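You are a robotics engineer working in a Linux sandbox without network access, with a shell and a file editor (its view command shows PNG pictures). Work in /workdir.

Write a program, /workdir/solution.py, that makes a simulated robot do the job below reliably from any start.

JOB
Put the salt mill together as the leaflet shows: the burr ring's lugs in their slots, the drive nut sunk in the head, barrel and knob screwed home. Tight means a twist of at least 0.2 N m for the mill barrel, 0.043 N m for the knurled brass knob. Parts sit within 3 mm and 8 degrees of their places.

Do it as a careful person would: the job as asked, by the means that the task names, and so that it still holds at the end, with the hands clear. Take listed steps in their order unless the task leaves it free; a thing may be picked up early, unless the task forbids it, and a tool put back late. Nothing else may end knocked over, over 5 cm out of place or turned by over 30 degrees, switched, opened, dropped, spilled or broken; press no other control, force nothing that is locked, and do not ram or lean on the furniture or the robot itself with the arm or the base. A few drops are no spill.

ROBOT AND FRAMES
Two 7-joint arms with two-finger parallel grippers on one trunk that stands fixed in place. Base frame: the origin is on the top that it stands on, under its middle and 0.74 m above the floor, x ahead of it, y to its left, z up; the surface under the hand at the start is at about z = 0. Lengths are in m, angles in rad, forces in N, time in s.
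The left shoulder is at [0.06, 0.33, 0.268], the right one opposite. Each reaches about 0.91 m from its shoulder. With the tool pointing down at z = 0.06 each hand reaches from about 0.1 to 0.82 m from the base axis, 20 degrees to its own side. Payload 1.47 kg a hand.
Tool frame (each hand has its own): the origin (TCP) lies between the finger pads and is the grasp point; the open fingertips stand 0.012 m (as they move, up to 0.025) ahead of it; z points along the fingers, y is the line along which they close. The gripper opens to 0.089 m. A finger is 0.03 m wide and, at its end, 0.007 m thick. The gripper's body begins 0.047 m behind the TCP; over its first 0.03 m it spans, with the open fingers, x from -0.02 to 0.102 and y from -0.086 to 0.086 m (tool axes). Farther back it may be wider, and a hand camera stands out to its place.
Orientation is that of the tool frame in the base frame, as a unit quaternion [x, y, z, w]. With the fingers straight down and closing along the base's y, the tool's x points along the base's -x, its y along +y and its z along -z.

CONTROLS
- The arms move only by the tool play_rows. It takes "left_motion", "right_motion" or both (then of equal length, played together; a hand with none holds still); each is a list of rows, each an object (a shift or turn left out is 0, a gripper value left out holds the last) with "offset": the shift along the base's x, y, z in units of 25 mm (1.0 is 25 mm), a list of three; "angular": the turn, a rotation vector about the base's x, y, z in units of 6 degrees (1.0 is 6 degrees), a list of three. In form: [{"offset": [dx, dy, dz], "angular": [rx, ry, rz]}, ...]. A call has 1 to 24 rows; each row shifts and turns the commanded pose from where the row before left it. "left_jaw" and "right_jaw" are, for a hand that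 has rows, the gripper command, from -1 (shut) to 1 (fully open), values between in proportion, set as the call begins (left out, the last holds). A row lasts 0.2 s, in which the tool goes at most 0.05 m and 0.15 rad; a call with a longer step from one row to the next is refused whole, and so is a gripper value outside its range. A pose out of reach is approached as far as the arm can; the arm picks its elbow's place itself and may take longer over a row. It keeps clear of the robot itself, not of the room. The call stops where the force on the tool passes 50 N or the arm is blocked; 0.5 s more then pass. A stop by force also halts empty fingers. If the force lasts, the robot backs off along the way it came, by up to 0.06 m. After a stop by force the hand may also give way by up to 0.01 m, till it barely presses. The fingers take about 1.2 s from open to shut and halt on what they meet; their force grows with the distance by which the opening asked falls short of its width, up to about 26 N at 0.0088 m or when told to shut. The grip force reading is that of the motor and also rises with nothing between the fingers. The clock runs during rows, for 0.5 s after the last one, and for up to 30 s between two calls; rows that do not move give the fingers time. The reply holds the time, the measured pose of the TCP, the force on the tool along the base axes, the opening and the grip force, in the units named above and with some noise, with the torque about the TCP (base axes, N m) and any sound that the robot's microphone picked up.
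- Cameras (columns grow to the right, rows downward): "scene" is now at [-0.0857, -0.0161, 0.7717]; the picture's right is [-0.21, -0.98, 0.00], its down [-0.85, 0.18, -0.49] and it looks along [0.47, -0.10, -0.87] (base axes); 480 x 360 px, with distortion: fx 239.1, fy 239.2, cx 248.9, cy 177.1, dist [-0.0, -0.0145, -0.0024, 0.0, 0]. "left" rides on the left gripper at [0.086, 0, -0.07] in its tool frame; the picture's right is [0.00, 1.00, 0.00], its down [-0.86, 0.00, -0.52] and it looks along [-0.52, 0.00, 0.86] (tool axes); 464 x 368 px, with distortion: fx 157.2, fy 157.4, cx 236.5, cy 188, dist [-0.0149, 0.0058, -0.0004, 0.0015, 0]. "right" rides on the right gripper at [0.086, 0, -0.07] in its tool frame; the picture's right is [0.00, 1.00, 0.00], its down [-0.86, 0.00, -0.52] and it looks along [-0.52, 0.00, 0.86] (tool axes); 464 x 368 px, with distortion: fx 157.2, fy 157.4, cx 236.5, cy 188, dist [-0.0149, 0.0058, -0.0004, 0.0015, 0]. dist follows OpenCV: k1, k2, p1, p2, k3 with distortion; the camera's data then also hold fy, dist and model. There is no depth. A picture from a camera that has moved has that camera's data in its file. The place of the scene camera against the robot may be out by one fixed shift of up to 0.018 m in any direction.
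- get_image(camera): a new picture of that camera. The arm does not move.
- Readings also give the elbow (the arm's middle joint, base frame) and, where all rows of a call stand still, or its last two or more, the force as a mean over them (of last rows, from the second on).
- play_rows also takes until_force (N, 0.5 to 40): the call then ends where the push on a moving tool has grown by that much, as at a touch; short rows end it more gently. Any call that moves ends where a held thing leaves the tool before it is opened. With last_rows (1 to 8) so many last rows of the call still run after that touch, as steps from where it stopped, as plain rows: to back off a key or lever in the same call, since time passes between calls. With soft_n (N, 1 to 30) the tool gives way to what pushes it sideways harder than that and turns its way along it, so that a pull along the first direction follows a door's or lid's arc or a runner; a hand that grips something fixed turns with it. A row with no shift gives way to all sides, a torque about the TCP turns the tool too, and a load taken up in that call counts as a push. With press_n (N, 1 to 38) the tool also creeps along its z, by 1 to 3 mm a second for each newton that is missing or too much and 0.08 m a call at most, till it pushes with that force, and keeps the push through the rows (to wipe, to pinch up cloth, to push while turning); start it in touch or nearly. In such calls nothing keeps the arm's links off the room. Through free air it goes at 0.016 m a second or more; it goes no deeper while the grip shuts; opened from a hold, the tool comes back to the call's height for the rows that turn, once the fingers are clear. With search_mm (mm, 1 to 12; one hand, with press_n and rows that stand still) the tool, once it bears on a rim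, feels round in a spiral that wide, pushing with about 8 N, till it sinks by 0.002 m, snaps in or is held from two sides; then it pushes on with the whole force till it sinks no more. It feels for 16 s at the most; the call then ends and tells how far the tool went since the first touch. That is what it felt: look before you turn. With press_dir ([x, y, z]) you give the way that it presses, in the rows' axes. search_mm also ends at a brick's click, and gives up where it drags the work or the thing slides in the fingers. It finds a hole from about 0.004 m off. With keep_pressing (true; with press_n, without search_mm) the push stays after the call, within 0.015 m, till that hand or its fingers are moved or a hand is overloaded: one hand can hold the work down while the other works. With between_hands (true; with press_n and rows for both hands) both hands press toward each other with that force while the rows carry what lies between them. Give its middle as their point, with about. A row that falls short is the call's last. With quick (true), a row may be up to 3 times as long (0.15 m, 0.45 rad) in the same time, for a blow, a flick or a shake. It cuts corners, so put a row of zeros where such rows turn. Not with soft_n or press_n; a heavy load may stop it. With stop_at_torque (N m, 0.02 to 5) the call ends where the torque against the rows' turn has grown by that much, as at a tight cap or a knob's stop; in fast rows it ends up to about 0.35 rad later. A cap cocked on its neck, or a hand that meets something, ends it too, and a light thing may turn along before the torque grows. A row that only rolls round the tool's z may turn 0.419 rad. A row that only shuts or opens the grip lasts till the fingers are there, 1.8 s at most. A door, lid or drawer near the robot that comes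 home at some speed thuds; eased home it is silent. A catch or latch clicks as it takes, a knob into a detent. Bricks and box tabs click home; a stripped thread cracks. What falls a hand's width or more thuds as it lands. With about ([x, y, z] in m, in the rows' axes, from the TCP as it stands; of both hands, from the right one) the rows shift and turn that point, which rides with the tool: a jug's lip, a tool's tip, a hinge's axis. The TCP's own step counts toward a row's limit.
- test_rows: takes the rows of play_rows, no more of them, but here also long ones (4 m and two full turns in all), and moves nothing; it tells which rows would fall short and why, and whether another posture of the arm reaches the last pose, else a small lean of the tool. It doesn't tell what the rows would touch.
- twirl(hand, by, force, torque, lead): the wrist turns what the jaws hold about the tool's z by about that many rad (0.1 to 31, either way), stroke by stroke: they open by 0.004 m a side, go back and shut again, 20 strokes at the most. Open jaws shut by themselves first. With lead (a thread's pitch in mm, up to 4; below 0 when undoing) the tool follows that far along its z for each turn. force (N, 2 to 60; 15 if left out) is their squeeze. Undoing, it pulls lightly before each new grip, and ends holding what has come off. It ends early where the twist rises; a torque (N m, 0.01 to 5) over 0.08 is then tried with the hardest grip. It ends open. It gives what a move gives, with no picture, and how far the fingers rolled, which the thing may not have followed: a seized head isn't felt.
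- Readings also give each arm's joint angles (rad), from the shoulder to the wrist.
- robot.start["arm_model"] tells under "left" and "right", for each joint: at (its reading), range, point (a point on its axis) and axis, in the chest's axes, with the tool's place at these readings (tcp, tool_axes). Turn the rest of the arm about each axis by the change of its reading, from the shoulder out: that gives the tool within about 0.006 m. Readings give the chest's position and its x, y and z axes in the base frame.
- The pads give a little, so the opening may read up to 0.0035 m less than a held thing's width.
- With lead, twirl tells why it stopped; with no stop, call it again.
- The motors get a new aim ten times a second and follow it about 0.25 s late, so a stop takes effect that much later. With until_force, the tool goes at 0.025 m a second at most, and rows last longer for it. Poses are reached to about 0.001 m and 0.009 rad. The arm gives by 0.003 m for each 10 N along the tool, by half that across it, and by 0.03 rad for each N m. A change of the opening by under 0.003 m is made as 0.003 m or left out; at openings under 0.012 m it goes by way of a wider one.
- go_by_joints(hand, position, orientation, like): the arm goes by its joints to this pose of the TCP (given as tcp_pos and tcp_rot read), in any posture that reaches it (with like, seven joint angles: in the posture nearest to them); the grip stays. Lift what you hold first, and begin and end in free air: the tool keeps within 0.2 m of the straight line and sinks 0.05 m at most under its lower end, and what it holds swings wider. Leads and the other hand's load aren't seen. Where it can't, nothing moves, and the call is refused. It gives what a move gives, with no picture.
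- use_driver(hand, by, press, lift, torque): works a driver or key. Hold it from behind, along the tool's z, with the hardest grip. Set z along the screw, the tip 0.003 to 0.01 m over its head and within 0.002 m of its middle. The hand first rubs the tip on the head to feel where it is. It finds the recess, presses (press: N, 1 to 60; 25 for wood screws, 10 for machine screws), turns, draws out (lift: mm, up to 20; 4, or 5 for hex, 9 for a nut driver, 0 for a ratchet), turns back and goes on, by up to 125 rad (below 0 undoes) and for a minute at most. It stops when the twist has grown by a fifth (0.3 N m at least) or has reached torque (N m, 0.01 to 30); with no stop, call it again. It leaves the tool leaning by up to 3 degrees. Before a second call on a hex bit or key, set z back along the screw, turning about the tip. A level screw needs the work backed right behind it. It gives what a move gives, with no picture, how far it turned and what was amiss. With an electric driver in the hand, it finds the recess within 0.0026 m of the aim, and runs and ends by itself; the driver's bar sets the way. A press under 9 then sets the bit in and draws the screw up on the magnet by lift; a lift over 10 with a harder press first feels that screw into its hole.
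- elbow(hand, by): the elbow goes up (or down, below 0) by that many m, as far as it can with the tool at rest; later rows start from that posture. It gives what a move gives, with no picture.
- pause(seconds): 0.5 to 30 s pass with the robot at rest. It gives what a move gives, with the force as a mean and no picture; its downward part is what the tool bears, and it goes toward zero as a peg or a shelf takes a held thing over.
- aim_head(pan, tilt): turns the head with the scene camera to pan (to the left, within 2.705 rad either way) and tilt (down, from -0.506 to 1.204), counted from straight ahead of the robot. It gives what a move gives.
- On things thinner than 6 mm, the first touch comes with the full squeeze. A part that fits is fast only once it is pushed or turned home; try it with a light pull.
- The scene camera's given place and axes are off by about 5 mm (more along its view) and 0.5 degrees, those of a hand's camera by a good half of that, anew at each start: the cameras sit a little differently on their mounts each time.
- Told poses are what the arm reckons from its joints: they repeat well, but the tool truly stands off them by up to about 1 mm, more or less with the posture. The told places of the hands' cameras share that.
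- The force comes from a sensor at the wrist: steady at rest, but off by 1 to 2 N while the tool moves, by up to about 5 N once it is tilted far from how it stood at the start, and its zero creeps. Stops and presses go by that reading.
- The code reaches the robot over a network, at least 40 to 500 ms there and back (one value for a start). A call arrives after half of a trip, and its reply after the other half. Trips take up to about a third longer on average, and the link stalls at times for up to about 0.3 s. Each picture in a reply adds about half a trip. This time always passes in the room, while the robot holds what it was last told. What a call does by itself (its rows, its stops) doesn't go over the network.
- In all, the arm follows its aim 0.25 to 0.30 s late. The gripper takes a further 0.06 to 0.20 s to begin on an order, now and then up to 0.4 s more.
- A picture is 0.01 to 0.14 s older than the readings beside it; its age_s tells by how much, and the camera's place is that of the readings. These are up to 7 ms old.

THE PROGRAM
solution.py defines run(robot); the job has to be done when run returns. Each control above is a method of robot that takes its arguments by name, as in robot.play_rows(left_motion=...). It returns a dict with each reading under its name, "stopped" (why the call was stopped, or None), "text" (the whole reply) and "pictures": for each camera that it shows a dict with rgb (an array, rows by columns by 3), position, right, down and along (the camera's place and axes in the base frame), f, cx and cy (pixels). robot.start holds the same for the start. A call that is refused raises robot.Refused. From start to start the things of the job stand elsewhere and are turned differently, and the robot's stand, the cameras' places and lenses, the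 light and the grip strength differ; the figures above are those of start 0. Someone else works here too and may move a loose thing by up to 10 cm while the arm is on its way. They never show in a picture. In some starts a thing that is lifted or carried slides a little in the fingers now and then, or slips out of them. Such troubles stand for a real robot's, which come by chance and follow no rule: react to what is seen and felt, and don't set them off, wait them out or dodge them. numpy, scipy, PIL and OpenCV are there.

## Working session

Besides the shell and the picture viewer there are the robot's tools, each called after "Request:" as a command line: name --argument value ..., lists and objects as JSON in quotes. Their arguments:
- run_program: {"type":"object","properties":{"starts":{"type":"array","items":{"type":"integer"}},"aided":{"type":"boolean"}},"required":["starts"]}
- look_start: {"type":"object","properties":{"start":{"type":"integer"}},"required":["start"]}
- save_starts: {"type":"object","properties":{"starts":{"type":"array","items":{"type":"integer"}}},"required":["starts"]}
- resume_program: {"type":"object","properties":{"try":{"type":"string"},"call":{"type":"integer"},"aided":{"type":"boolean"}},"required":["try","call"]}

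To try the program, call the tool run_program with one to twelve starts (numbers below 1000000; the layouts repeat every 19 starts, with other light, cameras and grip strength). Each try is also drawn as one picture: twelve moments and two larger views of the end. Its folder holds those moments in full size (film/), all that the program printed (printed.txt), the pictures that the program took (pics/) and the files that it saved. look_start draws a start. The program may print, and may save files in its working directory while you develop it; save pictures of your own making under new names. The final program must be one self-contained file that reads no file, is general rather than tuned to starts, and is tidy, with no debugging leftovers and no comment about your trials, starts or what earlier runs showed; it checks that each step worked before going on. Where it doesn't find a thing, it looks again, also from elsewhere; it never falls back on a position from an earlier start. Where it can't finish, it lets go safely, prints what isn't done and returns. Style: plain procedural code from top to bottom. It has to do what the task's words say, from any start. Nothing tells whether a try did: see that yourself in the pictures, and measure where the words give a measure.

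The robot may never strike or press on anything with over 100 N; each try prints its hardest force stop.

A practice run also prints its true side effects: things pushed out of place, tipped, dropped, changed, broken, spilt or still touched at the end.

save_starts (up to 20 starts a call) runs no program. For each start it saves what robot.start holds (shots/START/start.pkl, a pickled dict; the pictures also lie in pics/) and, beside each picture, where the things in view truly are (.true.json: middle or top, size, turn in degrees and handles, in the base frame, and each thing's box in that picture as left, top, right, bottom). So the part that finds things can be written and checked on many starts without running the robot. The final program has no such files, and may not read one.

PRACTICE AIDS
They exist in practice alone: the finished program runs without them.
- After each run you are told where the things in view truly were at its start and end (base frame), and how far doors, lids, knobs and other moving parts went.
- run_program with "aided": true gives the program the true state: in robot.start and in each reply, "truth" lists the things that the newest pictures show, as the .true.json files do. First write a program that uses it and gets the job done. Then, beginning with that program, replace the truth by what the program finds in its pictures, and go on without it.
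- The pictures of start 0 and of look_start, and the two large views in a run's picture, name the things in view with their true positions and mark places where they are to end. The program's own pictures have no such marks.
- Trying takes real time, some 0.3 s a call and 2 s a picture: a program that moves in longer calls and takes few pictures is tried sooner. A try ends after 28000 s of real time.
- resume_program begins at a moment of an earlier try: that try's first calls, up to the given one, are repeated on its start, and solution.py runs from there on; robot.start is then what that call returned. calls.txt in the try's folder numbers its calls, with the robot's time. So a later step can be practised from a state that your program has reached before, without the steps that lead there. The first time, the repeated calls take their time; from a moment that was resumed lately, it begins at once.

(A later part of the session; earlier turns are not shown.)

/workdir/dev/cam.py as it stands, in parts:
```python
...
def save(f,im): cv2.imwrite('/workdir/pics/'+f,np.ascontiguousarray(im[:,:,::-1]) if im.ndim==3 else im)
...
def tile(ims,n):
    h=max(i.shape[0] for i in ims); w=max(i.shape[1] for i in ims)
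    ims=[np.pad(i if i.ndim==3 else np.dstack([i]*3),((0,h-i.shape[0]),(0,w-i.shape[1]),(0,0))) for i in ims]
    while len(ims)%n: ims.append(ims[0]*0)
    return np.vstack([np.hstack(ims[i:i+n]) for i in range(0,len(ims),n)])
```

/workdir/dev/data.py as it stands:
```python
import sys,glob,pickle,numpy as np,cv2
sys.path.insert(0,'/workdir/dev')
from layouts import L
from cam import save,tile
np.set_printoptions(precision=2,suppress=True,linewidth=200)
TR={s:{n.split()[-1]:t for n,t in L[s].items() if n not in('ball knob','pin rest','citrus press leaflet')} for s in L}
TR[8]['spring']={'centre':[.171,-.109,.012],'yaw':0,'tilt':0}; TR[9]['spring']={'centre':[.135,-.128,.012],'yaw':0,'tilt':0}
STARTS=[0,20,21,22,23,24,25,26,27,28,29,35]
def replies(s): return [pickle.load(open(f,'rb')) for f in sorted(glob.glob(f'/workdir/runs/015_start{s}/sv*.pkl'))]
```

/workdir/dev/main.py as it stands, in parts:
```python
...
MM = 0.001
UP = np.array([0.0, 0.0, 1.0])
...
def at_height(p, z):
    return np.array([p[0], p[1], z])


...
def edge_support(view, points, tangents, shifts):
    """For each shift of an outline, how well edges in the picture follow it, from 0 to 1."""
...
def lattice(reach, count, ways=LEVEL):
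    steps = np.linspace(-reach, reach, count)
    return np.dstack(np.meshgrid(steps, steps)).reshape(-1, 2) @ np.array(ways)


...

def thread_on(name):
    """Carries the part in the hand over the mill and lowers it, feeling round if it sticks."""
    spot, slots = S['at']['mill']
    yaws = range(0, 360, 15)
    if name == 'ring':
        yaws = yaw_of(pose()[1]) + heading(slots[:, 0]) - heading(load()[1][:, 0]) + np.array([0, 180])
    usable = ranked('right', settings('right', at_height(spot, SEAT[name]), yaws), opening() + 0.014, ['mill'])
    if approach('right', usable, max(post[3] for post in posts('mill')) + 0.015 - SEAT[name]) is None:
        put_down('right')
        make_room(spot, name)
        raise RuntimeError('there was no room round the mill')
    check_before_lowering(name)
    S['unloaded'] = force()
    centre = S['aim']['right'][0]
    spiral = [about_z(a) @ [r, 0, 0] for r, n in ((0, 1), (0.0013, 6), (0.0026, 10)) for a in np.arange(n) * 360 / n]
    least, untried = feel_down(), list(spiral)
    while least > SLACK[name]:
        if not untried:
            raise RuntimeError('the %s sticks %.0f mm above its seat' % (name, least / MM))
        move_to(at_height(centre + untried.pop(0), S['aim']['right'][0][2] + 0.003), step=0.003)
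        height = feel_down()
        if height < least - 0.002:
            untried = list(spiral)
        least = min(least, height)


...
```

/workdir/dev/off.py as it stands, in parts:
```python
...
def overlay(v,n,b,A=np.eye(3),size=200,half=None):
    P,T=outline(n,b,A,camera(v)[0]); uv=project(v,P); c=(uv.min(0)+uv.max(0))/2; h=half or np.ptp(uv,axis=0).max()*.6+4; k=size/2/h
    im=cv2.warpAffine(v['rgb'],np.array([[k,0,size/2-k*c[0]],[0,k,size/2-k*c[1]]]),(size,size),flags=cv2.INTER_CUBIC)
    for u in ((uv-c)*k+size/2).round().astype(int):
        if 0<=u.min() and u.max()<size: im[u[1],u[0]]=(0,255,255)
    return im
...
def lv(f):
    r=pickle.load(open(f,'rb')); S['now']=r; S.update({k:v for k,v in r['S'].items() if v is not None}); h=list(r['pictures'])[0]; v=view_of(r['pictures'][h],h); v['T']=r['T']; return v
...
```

Request:
run_program --starts '[0,20,21,22,26,30]' --aided true

```text
start 0: the program ran to its end; ended at 923 s after 628 calls; force stops 0; side effects: none; picture: runs/018_start0/film.png
truly, at the start (base frame, m): mill foot middle [0.5, 0.178, 0.015], turned -23.0 degrees; mill spindle middle [0.396, -0.207, 0.027], turned -107.0 degrees; mill spring middle [0.41, -0.037, 0.012], turned -108.0 degrees; burr ring middle [0.464, 0.008, 0.014], turned 114.0 degrees; brass band middle [0.236, -0.08, 0.004], turned 24.0 degrees; guide bush middle [0.316, -0.023, 0.009], turned 103.0 degrees; mill head middle [0.319, 0.084, 0.019], turned -83.0 degrees; hexagon drive nut middle [0.42, 0.15, 0.007], turned 132.0 degrees; mill barrel middle [0.216, -0.285, 0.049], turned 62.0 degrees; knurled brass knob middle [0.304, -0.081, 0.01], turned 160.0 degrees; salt mill leaflet middle [0.616, -0.119, 0.133], turned -87.0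 degrees; spindle rest middle [0.384, -0.246, 0.014], turned -107.0 degrees; hinge pin middle [0.345, 0.282, 0.02], turned -79.0 degrees; pin rest middle [0.345, 0.3, 0.01], turned -90.0 degrees; pin cap middle [0.345, 0.334, 0.02], turned 67.0 degrees; ball knob middle [0.25, 0.31, 0.015], turned -90.0 degrees
truly, at the end (base frame, m): mill foot middle [0.299, -0.171, 0.015], turned -21.0 degrees; mill spindle middle [0.299, -0.171, 0.086], turned -55.0 degrees; mill spring middle [0.3, -0.171, 0.04], turned -153.0 degrees; burr ring middle [0.3, -0.171, 0.028], turned -18.0 degrees; brass band middle [0.3, -0.171, 0.107], turned 60.0 degrees; guide bush middle [0.299, -0.171, 0.116], turned 81.0 degrees; mill head middle [0.299, -0.171, 0.13], turned -44.0 degrees; hexagon drive nut middle [0.299, -0.171, 0.149], turned 132.0 degrees; mill barrel middle [0.299, -0.171, 0.067], turned 55.0 degrees; knurled brass knob middle [0.3, -0.171, 0.167], turned -23.0 degrees; press lever middle [0.36, 0.585, 0.031], turned -90.0 degrees
The salt mill is assembled.

start 20: the program ran to its end; ended at 1357 s after 867 calls; force stops 0; side effects: none; picture: runs/018_start20/film.png
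truly, at the start (base frame, m): mill foot middle [0.097, -0.15, 0.015], turned 34.0 degrees; mill spindle middle [0.441, -0.146, 0.027], turned -82.0 degrees; mill spring middle [0.296, -0.196, 0.012], turned 170.0 degrees; burr ring middle [0.336, 0.106, 0.014], turned -158.0 degrees; brass band middle [0.274, -0.022, 0.004], turned -151.0 degrees; guide bush middle [0.333, -0.11, 0.009], turned -79.0 degrees; mill head middle [0.227, -0.17, 0.019], turned -3.0 degrees; hexagon drive nut middle [0.458, 0.224, 0.007], turned 30.0 degrees; mill barrel middle [0.335, -0.32, 0.049], turned -14.0 degrees; knurled brass knob middle [0.353, -0.058, 0.01], turned -76.0 degrees; salt mill leaflet middle [0.61, -0.175, 0.133], turned -93.0 degrees; spindle rest middle [0.446, -0.186, 0.014], turned -82.0 degrees; light switch rocker middle [0.736, -0.4, 0.453], turned to 7.0 degrees (shut -7.0, open 7.0); hinge pin middle [0.345, 0.282, 0.02], turned -79.0 degrees; pin rest middle [0.345, 0.3, 0.01], turned -90.0 degrees; reamer cone middle [0.45, 0.335, 0.018], turned -90.0 degrees
truly, at the end (base frame, m): mill foot middle [0.431, 0.041, 0.015], turned -64.0 degrees; mill spindle middle [0.431, 0.04, 0.086], turned -136.0 degrees; mill spring middle [0.431, 0.04, 0.04], turned 145.0 degrees; burr ring middle [0.431, 0.041, 0.028], turned 116.0 degrees; brass band middle [0.43, 0.041, 0.107], turned -165.0 degrees; guide bush middle [0.333, -0.11, 0.009], turned -79.0 degrees; mill head middle [0.227, -0.17, 0.019], turned -3.0 degrees; hexagon drive nut middle [0.458, 0.224, 0.007], turned 30.0 degrees; mill barrel middle [0.431, 0.041, 0.067], turned -33.0 degrees; knurled brass knob middle [0.353, -0.058, 0.01], turned -76.0 degrees; juice cup middle [0.26, 0.695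, 0.031], turned -90.0 degrees
truly, parts that move: light switch rocker turns from -7 (shut) to 7 (open) degrees: 7 at the start, 7 to 7 on the way, 7 at the end
spring: stopped (right hand): the held thing left the tool; the commanded pose is now the measured one
spring: the spring sticks 8 mm above its seat
band: stopped in row 5 (right hand): the held thing left the tool; the commanded pose is now the measured one
the mill is not seen standing
Not done: bush, head, nut, knob, screwing of the knob

start 21: the program ran to its end; ended at 572 s after 482 calls; force stops 0; side effects: none; picture: runs/018_start21/film.png
truly, at the start (base frame, m): mill foot middle [0.374, -0.038, 0.015], turned -126.0 degrees; mill spindle middle [0.461, -0.154, 0.027], turned -85.0 degrees; mill spring middle [0.421, 0.12, 0.006], turned 18.0 degrees; burr ring middle [0.206, -0.092, 0.014], turned 126.0 degrees; brass band middle [0.436, 0.077, 0.004], turned 172.0 degrees; guide bush middle [0.317, 0.064, 0.009], turned 93.0 degrees; mill head middle [0.297, -0.264, 0.019], turned -119.0 degrees; hexagon drive nut middle [0.317, -0.114, 0.007], turned 92.0 degrees; mill barrel middle [0.085, -0.116, 0.049], turned 101.0 degrees; knurled brass knob middle [0.436, -0.359, 0.01], turned -24.0 degrees; hinge pin middle [0.345, 0.282, 0.02], turned -79.0 degrees; spindle rest middle [0.464, -0.195, 0.014], turned -85.0 degrees; salt mill leaflet middle [0.608, -0.125, 0.133], turned -91.0 degrees; pin rest middle [0.345, 0.3, 0.01], turned -90.0 degrees; pin cap middle [0.345, 0.334, 0.02], turned 67.0 degrees; ball knob middle [0.25, 0.31, 0.015], turned -90.0 degrees
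truly, at the end (base frame, m): mill foot middle [0.373, -0.038, 0.015], turned -126.0 degrees; mill spindle middle [0.373, -0.038, 0.086], turned -60.0 degrees; mill spring middle [0.421, 0.12, 0.006], turned 18.0 degrees; burr ring middle [0.206, -0.092, 0.014], turned 126.0 degrees; brass band middle [0.434, -0.02, 0.004], turned 174.0 degrees; guide bush middle [0.317, 0.064, 0.009], turned 93.0 degrees; mill head middle [0.297, -0.264, 0.019], turned -119.0 degrees; hexagon drive nut middle [0.317, -0.114, 0.007], turned 92.0 degrees; mill barrel middle [0.085, -0.116, 0.049], turned 101.0 degrees; knurled brass knob middle [0.436, -0.359, 0.01], turned -24.0 degrees; press lever middle [0.36, 0.585, 0.031], turned -90.0 degrees
the spring is nowhere to be seen
Not done: spring, ring, barrel, screwing of the barrel, band, bush, head, nut, knob, screwing of the knob

start 22: the program ran to its end; ended at 652 s after 483 calls; force stops 0; side effects: none; picture: runs/018_start22/film.png
truly, at the start (base frame, m): mill foot middle [0.383, -0.047, 0.015], turned -163.0 degrees; mill spindle middle [0.455, -0.166, 0.027], turned -90.0 degrees; mill spring middle [0.443, 0.025, 0.012], turned -153.0 degrees; burr ring middle [0.348, 0.166, 0.014], turned -20.0 degrees; brass band middle [0.209, -0.048, 0.004], turned 50.0 degrees; guide bush middle [0.206, -0.124, 0.009], turned -74.0 degrees; mill head middle [0.174, -0.252, 0.019], turned 31.0 degrees; hexagon drive nut middle [0.375, 0.055, 0.007], turned 23.0 degrees; mill barrel middle [0.359, -0.178, 0.049], turned 130.0 degrees; knurled brass knob middle [0.25, -0.221, 0.01], turned -101.0 degrees; spindle rest middle [0.455, -0.207, 0.014], turned -90.0 degrees; salt mill leaflet middle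 [0.61, -0.085, 0.133], turned -96.0 degrees; hinge pin middle [0.345, 0.282, 0.02], turned -79.0 degrees; pin rest middle [0.345, 0.3, 0.01], turned -90.0 degrees; pin cap middle [0.345, 0.334, 0.02], turned 67.0 degrees; ball knob middle [0.25, 0.31, 0.015], turned -90.0 degrees
truly, at the end (base frame, m): mill foot middle [0.321, -0.031, 0.015], turned 17.0 degrees; mill spindle middle [0.321, -0.03, 0.086], turned 122.0 degrees; mill spring middle [0.321, -0.03, 0.04], turned -29.0 degrees; burr ring middle [0.321, -0.03, 0.028], turned -163.0 degrees; brass band middle [0.321, -0.03, 0.107], turned 35.0 degrees; guide bush middle [0.206, -0.124, 0.009], turned -74.0 degrees; mill head middle [0.174, -0.252, 0.019], turned 31.0 degrees; hexagon drive nut middle [0.375, 0.055, 0.007], turned 23.0 degrees; mill barrel middle [0.321, -0.031, 0.067], turned -63.0 degrees; knurled brass knob middle [0.25, -0.221, 0.01], turned -101.0 degrees; press lever middle [0.36, 0.585, 0.031], turned -90.0 degrees
the mill is not seen standing
Not done: bush, head, nut, knob, screwing of the knob

start 26: the program ran to its end; ended at 1397 s after 964 calls; force stops 0; side effects: none; picture: runs/018_start26/film.png
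truly, at the start (base frame, m): mill foot middle [0.296, -0.307, 0.015], turned -174.0 degrees; mill spindle middle [0.455, -0.38, 0.027], turned -80.0 degrees; mill spring middle [0.171, -0.517, 0.012], turned 44.0 degrees; burr ring middle [0.278, -0.212, 0.014], turned 178.0 degrees; brass band middle [0.141, -0.179, 0.004], turned -47.0 degrees; guide bush middle [0.2, -0.274, 0.009], turned 78.0 degrees; mill head middle [0.327, -0.056, 0.019], turned -14.0 degrees; hexagon drive nut middle [0.417, -0.228, 0.007], turned 52.0 degrees; mill barrel middle [0.176, -0.436, 0.049], turned 13.0 degrees; knurled brass knob middle [0.288, -0.401, 0.01], turned -65.0 degrees; hinge pin middle [0.345, 0.082, 0.02], turned -79.0 degrees; reamer cone middle [0.45, 0.135, 0.018], turned -90.0 degrees; pin cap middle [0.345, 0.134, 0.02], turned 67.0 degrees; pin rest middle [0.345, 0.1, 0.01], turned -90.0 degrees; ball knob middle [0.25, 0.11, 0.015], turned -90.0 degrees; green press stand middle [0.416, 0.26, 0.08], turned -90.0 degrees
truly, at the end (base frame, m): mill foot middle [0.436, -0.136, 0.015], turned -169.0 degrees; mill spindle middle [0.435, -0.136, 0.086], turned -83.0 degrees; burr ring middle [0.435, -0.136, 0.028], turned 14.0 degrees; brass band middle [0.435, -0.136, 0.107], turned -81.0 degrees; mill head middle [0.435, -0.136, 0.13], turned 48.0 degrees; hexagon drive nut middle [0.435, -0.136, 0.149], turned -76.0 degrees; mill barrel middle [0.436, -0.136, 0.067], turned 26.0 degrees; knurled brass knob middle [0.435, -0.136, 0.167], turned 97.0 degrees
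band: the band sticks 6 mm above its seat
band: the band sticks 6 mm above its seat
bush: the bush is no longer where it was
The salt mill is assembled.

start 30: the program ran to its end; ended at 569 s after 445 calls; force stops 0; side effects: none; picture: runs/018_start30/film.png
truly, at the start (base frame, m): mill foot middle [0.373, 0.015, 0.015], turned -95.0 degrees; mill spindle middle [0.459, -0.163, 0.027], turned -86.0 degrees; mill spring middle [0.482, -0.043, 0.012], turned 102.0 degrees; burr ring middle [0.292, -0.177, 0.014], turned -32.0 degrees; brass band middle [0.441, 0.113, 0.004], turned -98.0 degrees; guide bush middle [0.379, -0.146, 0.009], turned -116.0 degrees; mill head middle [0.413, -0.382, 0.019], turned -125.0 degrees; hexagon drive nut middle [0.296, 0.078, 0.007], turned -45.0 degrees; mill barrel middle [0.256, -0.058, 0.049], turned -179.0 degrees; knurled brass knob middle [0.334, -0.092, 0.01], turned -54.0 degrees; spindle rest middle [0.462, -0.204, 0.014], turned -86.0 degrees; light switch rocker middle [0.736, -0.4, 0.453], turned to 7.0 degrees (shut -7.0, open 7.0); salt mill leaflet middle [0.627, -0.102, 0.133], turned -88.0 degrees; hinge pin middle [0.345, 0.282, 0.02], turned -79.0 degrees; pin rest middle [0.345, 0.3, 0.01], turned -90.0 degrees; reamer cone middle [0.45, 0.335, 0.018], turned -90.0 degrees
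truly, at the end (base frame, m): mill foot middle [0.372, 0.018, 0.015], turned 112.0 degrees; mill spindle middle [0.372, 0.018, 0.086], turned 162.0 degrees; mill spring middle [0.372, 0.018, 0.04], turned -107.0 degrees; burr ring middle [0.372, 0.018, 0.028], turned -68.0 degrees; brass band middle [0.372, 0.018, 0.107], turned -102.0 degrees; guide bush middle [0.379, -0.146, 0.009], turned -116.0 degrees; mill head middle [0.413, -0.382, 0.019], turned -125.0 degrees; hexagon drive nut middle [0.296, 0.078, 0.007], turned -45.0 degrees; mill barrel middle [0.372, 0.018, 0.067], turned 13.0 degrees; knurled brass knob middle [0.334, -0.092, 0.01], turned -54.0 degrees
truly, parts that move: light switch rocker turns from -7 (shut) to 7 (open) degrees: 7 at the start, 7 to 7 on the way, 7 at the end
the mill is not seen standing
Not done: bush, head, nut, knob, screwing of the knob
```

```bash
cd /workdir; grep -h "^MILL\|^SEATED\|^OVER\|^TORQUE\|^KNOB\|^END" runs/018_start0/log.txt | cut -c1-190; for s in 20 22 30; do grep -B22 FATAL runs/018_start$s/log.txt | grep "cand"; done; cat /tmp/m1.txt | grep -c OK
```

```text
MILL foot [ 300.42 -170.74] true (300,-170 y0 t0 z0) | foot [0. 0.] 0.50 (300,-170 y0 t0 z0) spindle (396,-207 y-107 t90 z17) slots 0
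OVER spindle [ 300.46 -171.49   45.45] [ 0.76  0.76 -0.3 ] 0.58 true (300,-171 y-45 t0 z45) mill False [0.34 2.13 1.22] 0.13
SEATED spindle [0.56 0.57 1.  ] 0.34 (300,-171 y-45 t0 z4)
MILL foot [ 300.42 -170.12] true (300,-170 y0 t0 z0) | spindle [-0.3 -0.7] 0.38 (300,-171 y-45 t0 z4) spindle (300,-171 y-45 t0 z4) slots 0
OVER spring [ 300.76 -169.57  182.07] [-0.13  0.22  1.  ] 0.51 true (301,-169 y-138 t0 z182) mill True [-0.44 -1.02  0.34] 0.51
SEATED spring [-0.1   0.17 -5.7 ] 0.35 (301,-169 y-138 t0 z28)
MILL foot [ 300.   -170.42] true (300,-170 y0 t0 z0) | spring [2.3 2.7] 0.31 (301,-169 y-138 t0 z28) spindle (301,-170 y-44 t0 z4) slots 1
OVER ring [ 299.69 -170.59  181.93] [-0.    0.17  0.  ] 0.48 true (301,-171 y1 t0 z182) mill True [-0.23 -0.7   0.18] 0.55
SEATED ring [-0.   -1.14 -1.  ] 0.34 (301,-170 y1 t0 z14)
MILL foot [ 300.   -170.18] true (300,-170 y0 t0 z0) | ring [0.7 0. ] 0.45 (301,-170 y1 t0 z14) spindle (301,-170 y-44 t0 z4) slots 1
OVER barrel [ 300.24 -170.12  181.9 ] [ 0.13 -0.22  1.3 ] 0.55 true (299,-171 y77 t0 z182) mill True [-0.61 -0.35 -0.  ] 0.49
SEATED barrel [0.  0.  4.3] 0.44 (300,-170 y77 t0 z22)
MILL barrel [ 299.  -168.7] true (300,-170 y77 t0 z22) | barrel [0. 0.] 0.35 (300,-170 y77 t0 z22) spindle (300,-170 y-44 t0 z4) slots 1
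TORQUE 0.4
SEATED barrel [-0.69 -0.73 -0.3 ] 0.37 (298,-169 y51 t0 z18)
MILL barrel [ 298.6 -169. ] true (298,-169 y51 t0 z18) | barrel [0. 0.] 0.39 (298,-169 y51 t0 z18) spindle (299,-170 y-70 t0 z4) slots 1
OVER band [ 298.5  -169.64  182.  ] [ 0.13 -0.22  1.  ] 0.60 true (298,-170 y54 t0 z182) mill True [-0.09  0.76 -0.  ] 0.44
SEATED band [0.  0.  3.3] 0.48 (299,-169 y54 t0 z103)
MILL barrel [ 299.  -169.7] true (298,-169 y51 t0 z18) | band [-1.3  3. ] 0.33 (299,-169 y54 t0 z103) spindle (299,-170 y-70 t0 z4) slots 1
OVER bush [ 298.7  -169.74  181.8 ] [ 0.25 -0.43  0.3 ] 0.66 true (299,-169 y74 t0 z182) mill True [0. 0. 0.] 0.48
SEATED bush [ 0.13 -0.23  0.3 ] 0.46 (299,-169 y74 t0 z107)
MILL bush [ 298.91 -170.  ] true (299,-169 y74 t0 z107) | bush [0. 0.] 0.43 (299,-169 y74 t0 z107) spindle (299,-170 y-70 t0 z4) slots 1
OVER head [ 298.93 -169.52  182.4 ] [ 0.29 -0.5   0.3 ] 0.62 true (299,-169 y-113 t0 z182) mill True [ 1.26 -0.77 -0.  ] 0.40
SEATED head [-0.04  0.07  0.7 ] 0.47 (299,-170 y-114 t0 z111)
MILL head [ 299.01 -170.3 ] true (299,-170 y-114 t0 z111) | head [0. 0.] 0.46 (299,-170 y-114 t0 z111) spindle (299,-170 y-70 t0 z4) slots 1
OVER nut [ 298.75 -169.95  182.2 ] [ 0.25 -0.43  1.  ] 0.59 true (299,-170 y120 t0 z182) mill True [-0.36 -1.37 -0.  ] 0.18
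SEATED nut [0.  0.  0.7] 0.46 (299,-170 y20 t0 z142)
MILL head [ 299.29 -170.41] true (299,-170 y-155 t0 z111) | nut [ 0.  -0.3] 0.53 (299,-170 y20 t0 z142) spindle (299,-170 y-153 t0 z4) slots 1
OVER knob [ 298.77 -170.43  182.2 ] [ 0.07 -0.13  0.3 ] 0.45 true (298,-171 y-125 t0 z182) mill True [-0.22 -1.63 -0.  ] 0.18
SEATED knob [-1.32 -0.24  4.3 ] 0.47 (299,-171 y126 t0 z161)
MILL head [ 299.31 -170.99] true (299,-171 y-44 t0 z111) | knob [ 0.  -0.3] 0.51 (299,-171 y126 t0 z161) spindle (299,-171 y-55 t0 z4) slots 1
KNOB [-0. -0.  0.] 0.5879871725374902
TORQUE 0.04
TORQUE 0.049999999999999996
TORQUE 0.049999999999999996
TORQUE 0.049999999999999996
TORQUE 0.060000000000000005
TORQUE 0.060000000000000005
TORQUE 0.08
SEATED knob [ 0.07 -0.39 -0.3 ] 0.57 (300,-171 y-23 t0 z157)
END foot(299,-171 y-21 t0 z0) spindle(299,-171 y-55 t0 z4) spring(300,-171 y-153 t0 z28) ring(300,-171 y-18 t0 z14) barrel(299,-171 y55 t0 z18) band(300,-171 y60 t0 z103) bush(299,-171 y81 t
  cand barrel [ 252.4 -145.6] lean 0 sc 0.33 su 0.16 q 0.08 (431,41 y-33 t0 z18)
  cand barrel [432.3  41. ] lean 0 sc 0.17 su 0.37 q 0.13 (431,41 y-33 t0 z18)
  cand barrel [431.3  41. ] lean 0 sc 0.19 su 0.44 q 0.16 (431,41 y-33 t0 z18)
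  cand barrel [ 191. -213.] lean 0 sc 0.42 su 0.11 q 0.06 (321,-31 y-63 t0 z18)
  cand barrel [321. -31.] lean 0 sc 0.18 su 0.34 q 0.12 (321,-31 y-63 t0 z18)
  cand barrel [320.3 -31.3] lean 0 sc 0.21 su 0.39 q 0.16 (321,-31 y-63 t0 z18)
  cand barrel [373.   18.3] lean 0 sc 0.19 su 0.38 q 0.14 (372,18 y13 t0 z18)
  cand barrel [373.   18.3] lean 0 sc 0.16 su 0.38 q 0.13 (372,18 y13 t0 z18)
  cand barrel [372.3  18.4] lean 0 sc 0.24 su 0.43 q 0.18 (372,18 y13 t0 z18)
20
```

View /workdir/runs/018_start0/film.png

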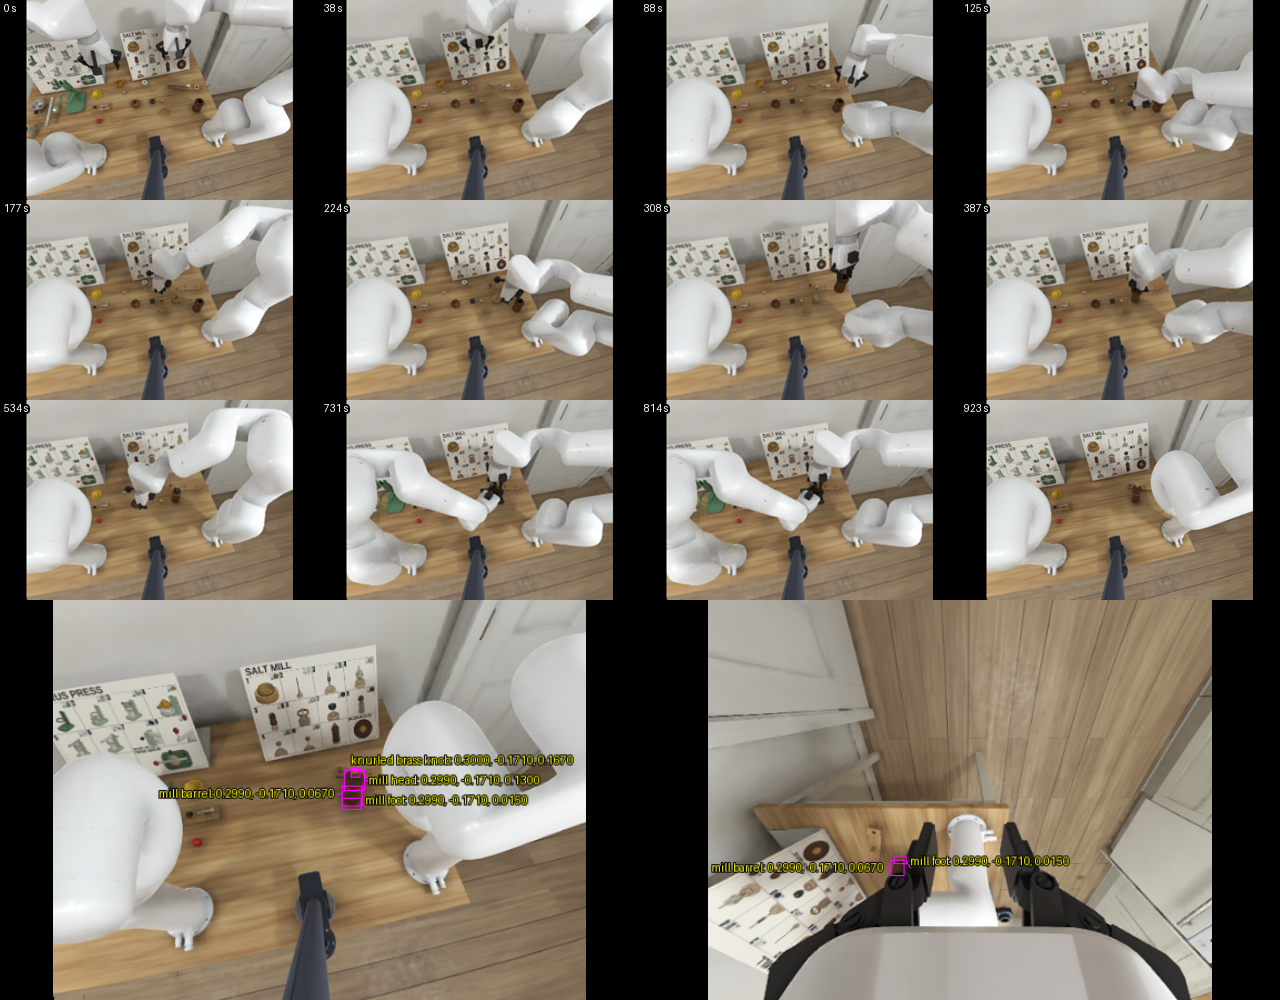

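```bash
cd /workdir; for s in 0 26; do grep "screw_knob/twist\|TORQUE\|hold_head" runs/018_start$s/log.txt | grep -v TORQUE | sed 's/screw_knob//; s/q3.*q7/q7/' | cut -c1-150 | tail -26; echo; done; cat > dev/t6.py <<'E'
exec(open('/workdir/dev/off.py').read())
ims=[]
for d in sorted(glob.glob('/workdir/runs/018_*')):
    for k in (5,6):
        for f in sorted(glob.glob(d+'/*_%d_measure_mill.pkl'%k))[:1]:
            v=lv(f); c=np.array(v['T']['barrel']['centre']); 
            ims.append(overlay(v,'barrel' if k==5 else 'band',at_height(c,.018 if k==5 else .103),size=240,half=45))
save('v.png',tile(ims,4))
E
python dev/t6.py
```

```text
  569 t773 r /twist [ 299.  -171.1  188. ] y-178 t-0 F 1.8 0.1 -0.1 Mz 0.0 w20.8 q7 0.7  
  570 t776 r /twist [ 299.2 -171.3  187.9] y150 t-0 F 1.0 0.0 0.1 Mz -0.01 w20.8 q7 1.2  
  574 t789 r /twist [ 299.3 -171.2  188.1] y-82 t-0 F 0.0 0.8 0.3 Mz 0.0 w20.8 q7 -0.7  
  575 t795 r /twist [ 299.5 -171.3  187.9] y-178 t0 F 0.7 0.5 0.0 Mz -0.01 w20.8 q7 0.7  
  576 t798 r /twist [ 299.4 -171.4  187.8] y150 t0 F 0.6 0.3 -0.1 Mz 0.0 w20.8 q7 1.2  
  580 t809 r /twist [ 299.3 -171.3  188. ] y-82 t-0 F 0.2 2.6 -0.2 Mz 0.01 w20.8 q7 -0.7  
  581 t814 r /twist [ 299.4 -171.8  187.9] y-178 t-0 F 0.7 1.5 0.0 Mz 0.02 w20.8 q7 0.7  
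  582 t816 r /twist [ 299.  -171.3  187.9] y150 t-0 F 1.7 -0.1 -0.1 Mz 0.02 w20.8 q7 1.2  
  586 t829 r /twist [ 298.6 -171.4  188.2] y-82 t-0 F 0.7 2.5 -0.3 Mz 0.01 w20.8 q7 -0.7  
  587 t834 r /twist [ 299.2 -171.8  188. ] y-178 t-0 F 0.9 1.4 -0.3 Mz 0.01 w20.8 q7 0.7  
  588 t836 r /twist [ 298.8 -171.4  187.7] y150 t-0 F 1.6 -0.3 0.0 Mz 0.01 w20.8 q7 1.2  
  592 t849 r /twist [ 299.5 -171.3  188.4] y-81 t-0 F -0.3 0.4 0.1 Mz 0.01 w20.4 q7 -0.7  
  593 t855 r /twist [ 299.5 -171.3  188.2] y-175 t0 F 0.0 0.2 0.0 Mz 0.01 w20.4 q7 0.7  
  594 t857 r /twist [ 299.4 -171.4  188.3] y150 t0 F 0.4 0.1 -0.3 Mz 0.0 w20.4 q7 1.2  
  598 t869 r /twist [ 298.9 -171.5  188.8] y-83 t-0 F 0.8 2.6 -0.3 Mz 0.01 w20.8 q7 -0.7  
  599 t874 r /twist [ 298.9 -171.7  188.6] y-179 t-0 F 1.2 1.7 -0.3 Mz 0.01 w20.8 q7 0.7  
  600 t877 r /twist [ 299.4 -171.3  188.5] y150 t0 F 0.7 0.0 -0.1 Mz 0.02 w20.8 q7 1.2  
  604 t891 r /twist [ 299.3 -171.3  188.5] y-82 t-0 F -0.2 0.7 0.4 Mz 0.02 w20.4 q7 -0.7  
  605 t896 r /twist [ 299.4 -171.3  188.4] y-150 t0 F 0.3 0.8 -0.1 Mz 0.02 w20.4 q7 0.3   stopped in row 18 (right hand): the torque grew by the amoun
  606 t897 r /twist [ 299.4 -171.2  188.4] y-152 t0 F 0.1 0.3 -0.3 Mz 0.05 w20.4 q7 0.3  
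  607 t898 r /twist [ 299.5 -171.2  188.4] y-155 t0 F -0.3 0.4 -0.3 Mz 0.06 w20.4 q7 0.4  
  608 t899 r /twist [ 299.5 -171.2  188.4] y-158 t0 F 0.0 0.2 0.0 Mz 0.06 w20.4 q7 0.4  
  609 t900 r /twist [ 299.5 -171.2  188.4] y-161 t0 F -0.2 0.0 -0.2 Mz 0.06 w20.4 q7 0.5  
  610 t901 r /twist [ 299.5 -171.2  188.4] y-164 t0 F -0.2 0.0 -0.1 Mz 0.07 w20.4 q7 0.5  
  611 t902 r /twist [ 299.5 -171.2  188.4] y-167 t0 F -0.3 0.2 -0.1 Mz 0.07 w20.4 q7 0.6  
  612 t903 r /twist [ 299.5 -171.3  188.4] y-170 t0 F -0.3 0.2 -0.4 Mz 0.09 w20.4 q7 0.6  

  905 t1233 r /twist [ 435.2 -135.8  188.1] y-94 t-0 F 0.0 -0.1 0.0 Mz -0.01 w20.0 q7 -1.0  
  906 t1239 r /twist [ 435.3 -136.   188.1] y171 t-0 F 0.1 0.5 -0.2 Mz 0.0 w20.0 q7 0.6  
  907 t1243 r /twist [ 435.2 -136.   188.1] y108 t-0 F -0.2 0.2 0.0 Mz -0.01 w20.0 q7 1.7  
  911 t1255 r /twist [ 435.1 -136.2  188.4] y-95 t-0 F -0.4 0.1 -0.1 Mz -0.01 w20.7 q7 -1.0  
  912 t1260 r /twist [ 434.6 -135.7  188.2] y171 t-0 F -0.5 -0.1 -0.1 Mz -0.01 w20.7 q7 0.6  
  913 t1264 r /twist [ 434.7 -135.7  188.2] y107 t-0 F 0.3 0.6 -0.1 Mz 0.0 w20.7 q7 1.7  
  917 t1276 r /twist [ 434.9 -135.7  188.2] y-95 t-0 F 0.2 0.2 -0.3 Mz 0.0 w20.7 q7 -1.0  
  918 t1282 r /twist [ 435.2 -136.   188.1] y170 t-0 F -0.3 0.2 -0.3 Mz -0.01 w20.7 q7 0.6  
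  919 t1286 r /twist [ 435.2 -136.1  188.1] y107 t-0 F -0.8 0.2 -0.1 Mz 0.0 w20.7 q7 1.7  
  923 t1298 r /twist [ 435.  -136.   188.4] y-95 t-0 F 0.1 0.2 0.0 Mz -0.01 w20.5 q7 -1.0  
  924 t1304 r /twist [ 435.1 -136.1  188.2] y170 t-0 F -0.2 0.4 -0.1 Mz -0.01 w20.5 q7 0.7  
  925 t1308 r /twist [ 435.1 -136.1  188. ] y106 t-0 F -0.1 0.4 -0.1 Mz -0.01 w20.5 q7 1.8  
  929 t1320 r /twist [ 435.  -136.   188.2] y-95 t-0 F 0.1 0.2 -0.1 Mz -0.01 w20.7 q7 -1.0  
  930 t1328 r /twist [ 435.1 -136.1  188.4] y169 t-0 F 0.2 0.1 -0.3 Mz -0.01 w20.7 q7 0.6  
  931 t1332 r /twist [ 435.1 -136.1  188.8] y106 t-0 F 0.2 0.1 -0.1 Mz -0.01 w20.7 q7 1.8  
  935 t1345 r /twist [ 435.2 -135.9  187.7] y-96 t-0 F 0.2 0.4 -0.3 Mz -0.01 w20.5 q7 -1.0  
  936 t1351 r /twist [ 435.1 -136.   187.9] y169 t-0 F 0.2 0.4 -0.2 Mz -0.01 w20.5 q7 0.7  
  937 t1356 r /twist [ 435.1 -136.1  188. ] y106 t0 F 0.2 0.3 -0.2 Mz -0.01 w20.5 q7 1.7  
  941 t1368 r /twist [ 435.3 -136.   188. ] y-96 t0 F 0.1 0.2 -0.1 Mz -0.01 w20.7 q7 -1.0  
  942 t1372 r /twist [ 435.1 -135.9  187.9] y-139 t-0 F 0.3 0.2 0.1 Mz 0.0 w20.7 q7 -0.3   stopped in row 12 (right hand): the torque grew by the amou
  943 t1373 r /twist [ 435.1 -136.   187.9] y-142 t0 F 0.3 0.3 0.0 Mz 0.02 w20.7 q7 -0.2  
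  944 t1374 r /twist [ 435.1 -136.   187.9] y-145 t0 F 0.2 0.0 0.1 Mz 0.02 w20.7 q7 -0.2  
  945 t1375 r /twist [ 435.1 -136.   187.9] y-148 t-0 F 0.1 0.3 0.0 Mz 0.03 w20.7 q7 -0.1  
  946 t1376 r /twist [ 435.1 -136.   187.9] y-151 t-0 F 0.1 0.3 0.1 Mz 0.04 w20.7 q7 -0.0  
  947 t1377 r /twist [ 435.1 -136.   187.9] y-154 t-0 F 0.1 0.4 0.1 Mz 0.04 w20.7 q7 0.0  
  948 t1378 r /twist [ 435.1 -136.   187.9] y-157 t-0 F 0.0 0.5 -0.2 Mz 0.06 w20.7 q7 0.1  
```

View /workdir/pics/v.png

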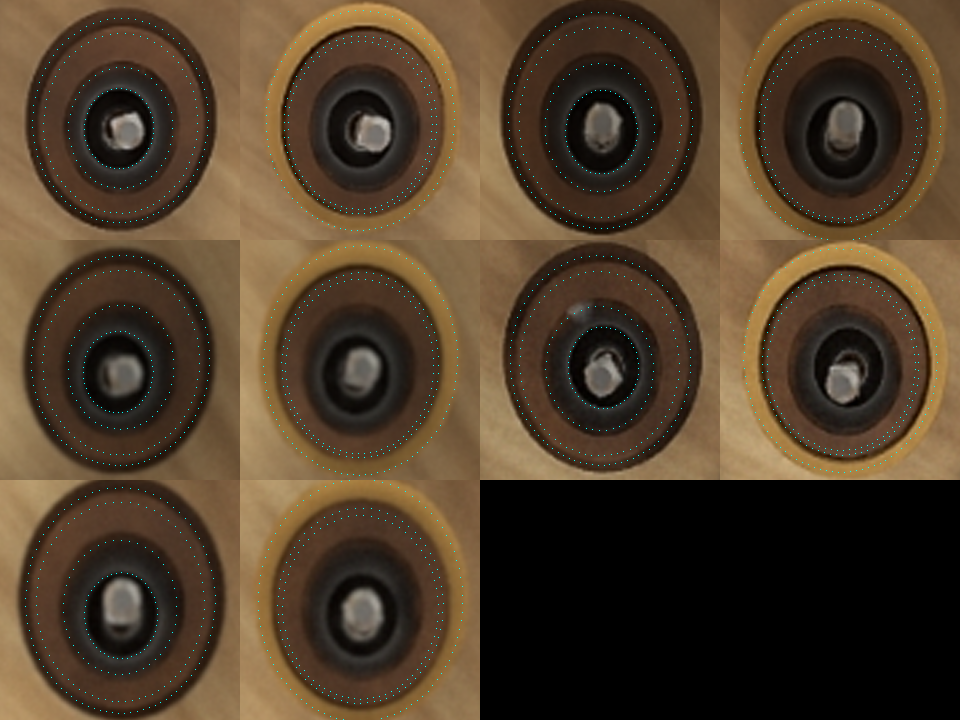

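```bash
cd /workdir; cat > dev/t7.py <<'E'
exec(open('/workdir/dev/off.py').read())
def radii(v,c,z,lo,hi):
    a=np.linspace(0,2*np.pi,90); rim=np.c_[np.cos(a),np.sin(a),0*a]; rs=np.arange(lo,hi,.1)
    sh=lattice(.0015,11); s=np.array([edge_support(v,at_height(c,z)+r*MM*rim,np.cross(UP,rim),sh).max() for r in rs]); return '%.1f(%.2f)'%(rs[s.argmax()],s.max())
for d in sorted(glob.glob('/workdir/runs/018_*')):
    o=[]
    for k,rs in ((1,[(.018,27.5,31),(.03,19,22),(.03,15,18)]),(5,[(.103,25.5,28),(.115,20.5,22.6),(.115,13,16)]),(6,[(.111,25,29),(.111,21,24)]),(7,[(.125,16,19)]),(8,[(.148,17,20),(.148,9,12),(.125,26,30)])):
        for f in sorted(glob.glob(d+'/*_%d_measure_mill.pkl'%k))[:1]:
            v=lv(f); c=np.array(v['T']['foot']['centre']); o+=[radii(v,c,*r) for r in rs]+['|']
    print(*o)
E
python dev/t7.py; awk '/OVER band/{n++} n==1' runs/018_start26/log.txt | head -22 | sed 's/thread_on//; s/q3.*q7/q7/'| cut -c1-150; grep "^MILL\|^OVER band\|^PRE band" runs/018_start26/log.txt | sed -n 5,16p | cut -c1-150
```

```text
29.1(0.66) 20.1(0.44) 17.9(0.52) | 27.9(0.66) 22.5(0.50) 15.7(0.45) | 27.4(0.50) 23.2(0.67) | 18.9(0.55) | 18.8(0.11) 10.3(0.53) 29.7(0.57) |
29.1(0.61) 19.1(0.43) 17.9(0.46) | 27.9(0.62) 22.6(0.44) 15.8(0.42) | 27.5(0.49) 23.3(0.62) |
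29.0(0.60) 20.4(0.42) 17.6(0.46) |
29.1(0.56) 19.1(0.40) 17.7(0.48) | 27.9(0.63) 22.5(0.37) 15.5(0.38) | 27.4(0.43) 23.0(0.58) |
29.2(0.62) 19.1(0.46) 17.9(0.54) | 27.9(0.64) 22.6(0.43) 15.9(0.44) | 28.2(0.55) 23.7(0.75) | 18.1(0.53) | 19.1(0.15) 10.4(0.49) 29.9(0.60) |
29.3(0.61) 19.3(0.46) 17.8(0.50) | 27.9(0.66) 22.6(0.42) 15.7(0.41) | 27.7(0.43) 23.4(0.59) |
OVER band [ 437.97 -133.43  182.2 ] [ 0.2  -0.35  1.3 ] 0.59 true (438,-133 y-77 t0 z182) mill True [-0.46 -0.61 -0.  ] 0.48
  374 t531 r /feel_down/move_by [ 438.  -133.3  158.6] y-150 t0 F 0.6 -0.5 -0.5 Mz 0.0 w54.7 q7 -0.0 up31.0 off(0 -0 -0 -0)
  375 t534 r /feel_down/move_by [ 438.1 -133.1  138.3] y-150 t0 F 0.2 -0.2 -0.2 Mz 0.0 w54.7 q7 -0.0 up10.7 off(0 -0 -0 3) TOUCH
  376 t535 r  [ 437.8 -133.5  141.5] y-150 t0 F 0.2 -0.6 -0.5 Mz 0.0 w54.7 q7 -0.0 up13.9 off(1 -0 -0 3)
  377 t537 r /feel_down/move_by [ 437.7 -132.7  138.1] y-150 t0 F 0.1 0.0 -0.4 Mz 0.0 w54.7 q7 -0.0 up10.5 off(1 -1 -1 4) TOUCH
  378 t538 r  [ 439.9 -133.7  141.2] y-150 t0 F 0.5 -0.4 -0.4 Mz -0.01 w54.7 q7 -0.0 up13.6 off(0 0 -0 4)
  379 t539 r /feel_down/move_by [ 439.7 -133.3  139.2] y-150 t0 F 0.4 -0.3 0.3 Mz -0.01 w54.7 q7 -0.0 up11.6 off(1 -0 -0 4) TOUCH
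  380 t540 r  [ 439.1 -132.   142.1] y-150 t0 F 0.5 -0.4 -0.5 Mz 0.0 w54.7 q7 -0.0 up14.5 off(0 -0 -1 4)
  381 t542 r /feel_down/move_by [ 438.5 -131.4  137.2] y-150 t0 F 0.0 -0.5 0.4 Mz 0.0 w54.7 q7 -0.0 up9.6 off(1 -0 -0 7) TOUCH
  382 t543 r  [ 437.8 -132.3  140.3] y-150 t0 F 0.4 -0.6 -0.6 Mz -0.01 w54.7 q7 -0.0 up12.7 off(0 -0 -0 7)
  383 t545 r /feel_down/move_by [ 437.7 -131.9  136.1] y-150 t0 F 0.3 -0.4 -0.5 Mz 0.0 w54.7 q7 -0.0 up8.5 off(0 0 -1 9) TOUCH
  384 t546 r  [ 436.9 -133.3  139.9] y-150 t0 F 0.7 0.7 -0.8 Mz -0.01 w54.7 q7 -0.0 up12.3 off(0 -0 0 9)
  385 t548 r /feel_down/move_by [ 436.8 -132.8  133.3] y-150 t0 F 0.3 0.2 -0.5 Mz 0.0 w54.7 q7 -0.0 up5.7 off(1 -1 -0 9) TOUCH
  386 t549 r  [ 437.9 -133.4  136.6] y-150 t0 F -0.5 0.4 -0.3 Mz -0.01 w54.7 q7 -0.0 up9.0 off(0 -0 -0 9)
  387 t550 r /feel_down/move_by [ 437.6 -132.3  134.2] y-150 t0 F -0.3 0.8 -0.1 Mz -0.01 w54.7 q7 -0.0 up6.6 off(1 -0 -0 14) TOUCH
  388 t551 r  [ 439.4 -133.3  137.4] y-150 t0 F -0.1 1.0 -0.4 Mz 0.0 w54.7 q7 -0.0 up9.8 off(-0 -1 -0 14)
  389 t552 r /feel_down/move_by [ 439.4 -132.3  136.9] y-150 t0 F -0.6 0.8 0.1 Mz -0.01 w54.7 q7 -0.0 up9.3 off(-0 -1 0 14) TOUCH
  390 t554 r  [ 438.3 -132.3  140.4] y-150 t0 F 0.6 -0.4 -0.4 Mz -0.01 w54.7 q7 -0.0 up12.8 off(-0 -0 -0 14)
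  391 t555 r /feel_down/move_by [ 438.9 -131.6  135.8] y-150 t0 F 0.4 -0.1 0.4 Mz 0.0 w54.7 q7 -0.0 up8.2 off(1 -1 0 15) TOUCH
  392 t556 r  [ 437.3 -131.9  138.9] y-150 t0 F 0.9 -0.4 -0.6 Mz -0.01 w54.7 q7 -0.0 up11.3 off(1 0 -1 14)
  393 t558 r /feel_down/move_by [ 438.1 -131.8  135.5] y-150 t0 F 0.5 -0.3 0.3 Mz 0.0 w54.7 q7 -0.0 up7.9 off(-0 0 -0 14) TOUCH
  394 t559 r  [ 437.7 -132.9  138.6] y-150 t0 F 1.2 0.6 -1.0 Mz -0.01 w54.7 q7 -0.0 up11.0 off(0 0 -0 15)
MILL barrel [ 437.3 -132. ] true (439,-131 y59 t0 z22) | barrel [0. 0.] 0.32 (439,-131 y59 t0 z22) spindle (440,-131 y60 t0 z4) slots 45
MILL barrel [ 438.  -133.3] true (436,-133 y27 t0 z18) | barrel [0. 0.] 0.34 (436,-133 y27 t0 z18) spindle (437,-133 y28 t0 z4) slots 45
PRE band [ 141.35 -179.25    4.  ] yaw 0 true (141,-179 y-47 t0 z0) oblique [ 0.71 -0.09 -0.26] 0.53
PRE band [190.95 -90.3    4.  ] yaw 0 true (190,-90 y-47 t0 z0) oblique [ 0.37 -0.56  0.  ] 0.51
OVER band [ 437.97 -133.43  182.2 ] [ 0.2  -0.35  1.3 ] 0.59 true (438,-133 y-77 t0 z182) mill True [-0.46 -0.61 -0.  ] 0.48
MILL barrel [ 438.  -134.3] true (436,-133 y26 t0 z18) | barrel [0. 0.] 0.34 (436,-133 y26 t0 z18) spindle (437,-134 y27 t0 z4) slots 45
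PRE band [190.3 -90.    4. ] yaw 0 true (190,-90 y-48 t0 z0) oblique [ 0.11 -0.41  0.  ] 0.50
OVER band [ 437.91 -134.42  182.3 ] [ 0.09 -0.15  1.  ] 0.59 true (438,-134 y-78 t0 z182) mill True [-0.92 -1.   -0.  ] 0.48
MILL barrel [ 437.7 -135. ] true (436,-134 y26 t0 z18) | barrel [0. 0.] 0.35 (436,-134 y26 t0 z18) spindle (436,-135 y27 t0 z4) slots 45
PRE band [190.65 -90.65   4.  ] yaw 0 true (190,-90 y-49 t0 z0) oblique [ 0.52 -1.11  0.  ] 0.52
OVER band [ 436.13 -134.81  181.8 ] [ 0.12 -0.22  1.3 ] 0.60 true (437,-134 y-79 t0 z182) mill True [-0.98 -0.91 -0.  ] 0.47
MILL barrel [ 436.4 -135.3] true (436,-134 y26 t0 z18) | band [-3.  1.] 0.38 (436,-134 y-80 t5 z103) spindle (436,-135 y27 t0 z4) slots 45
```

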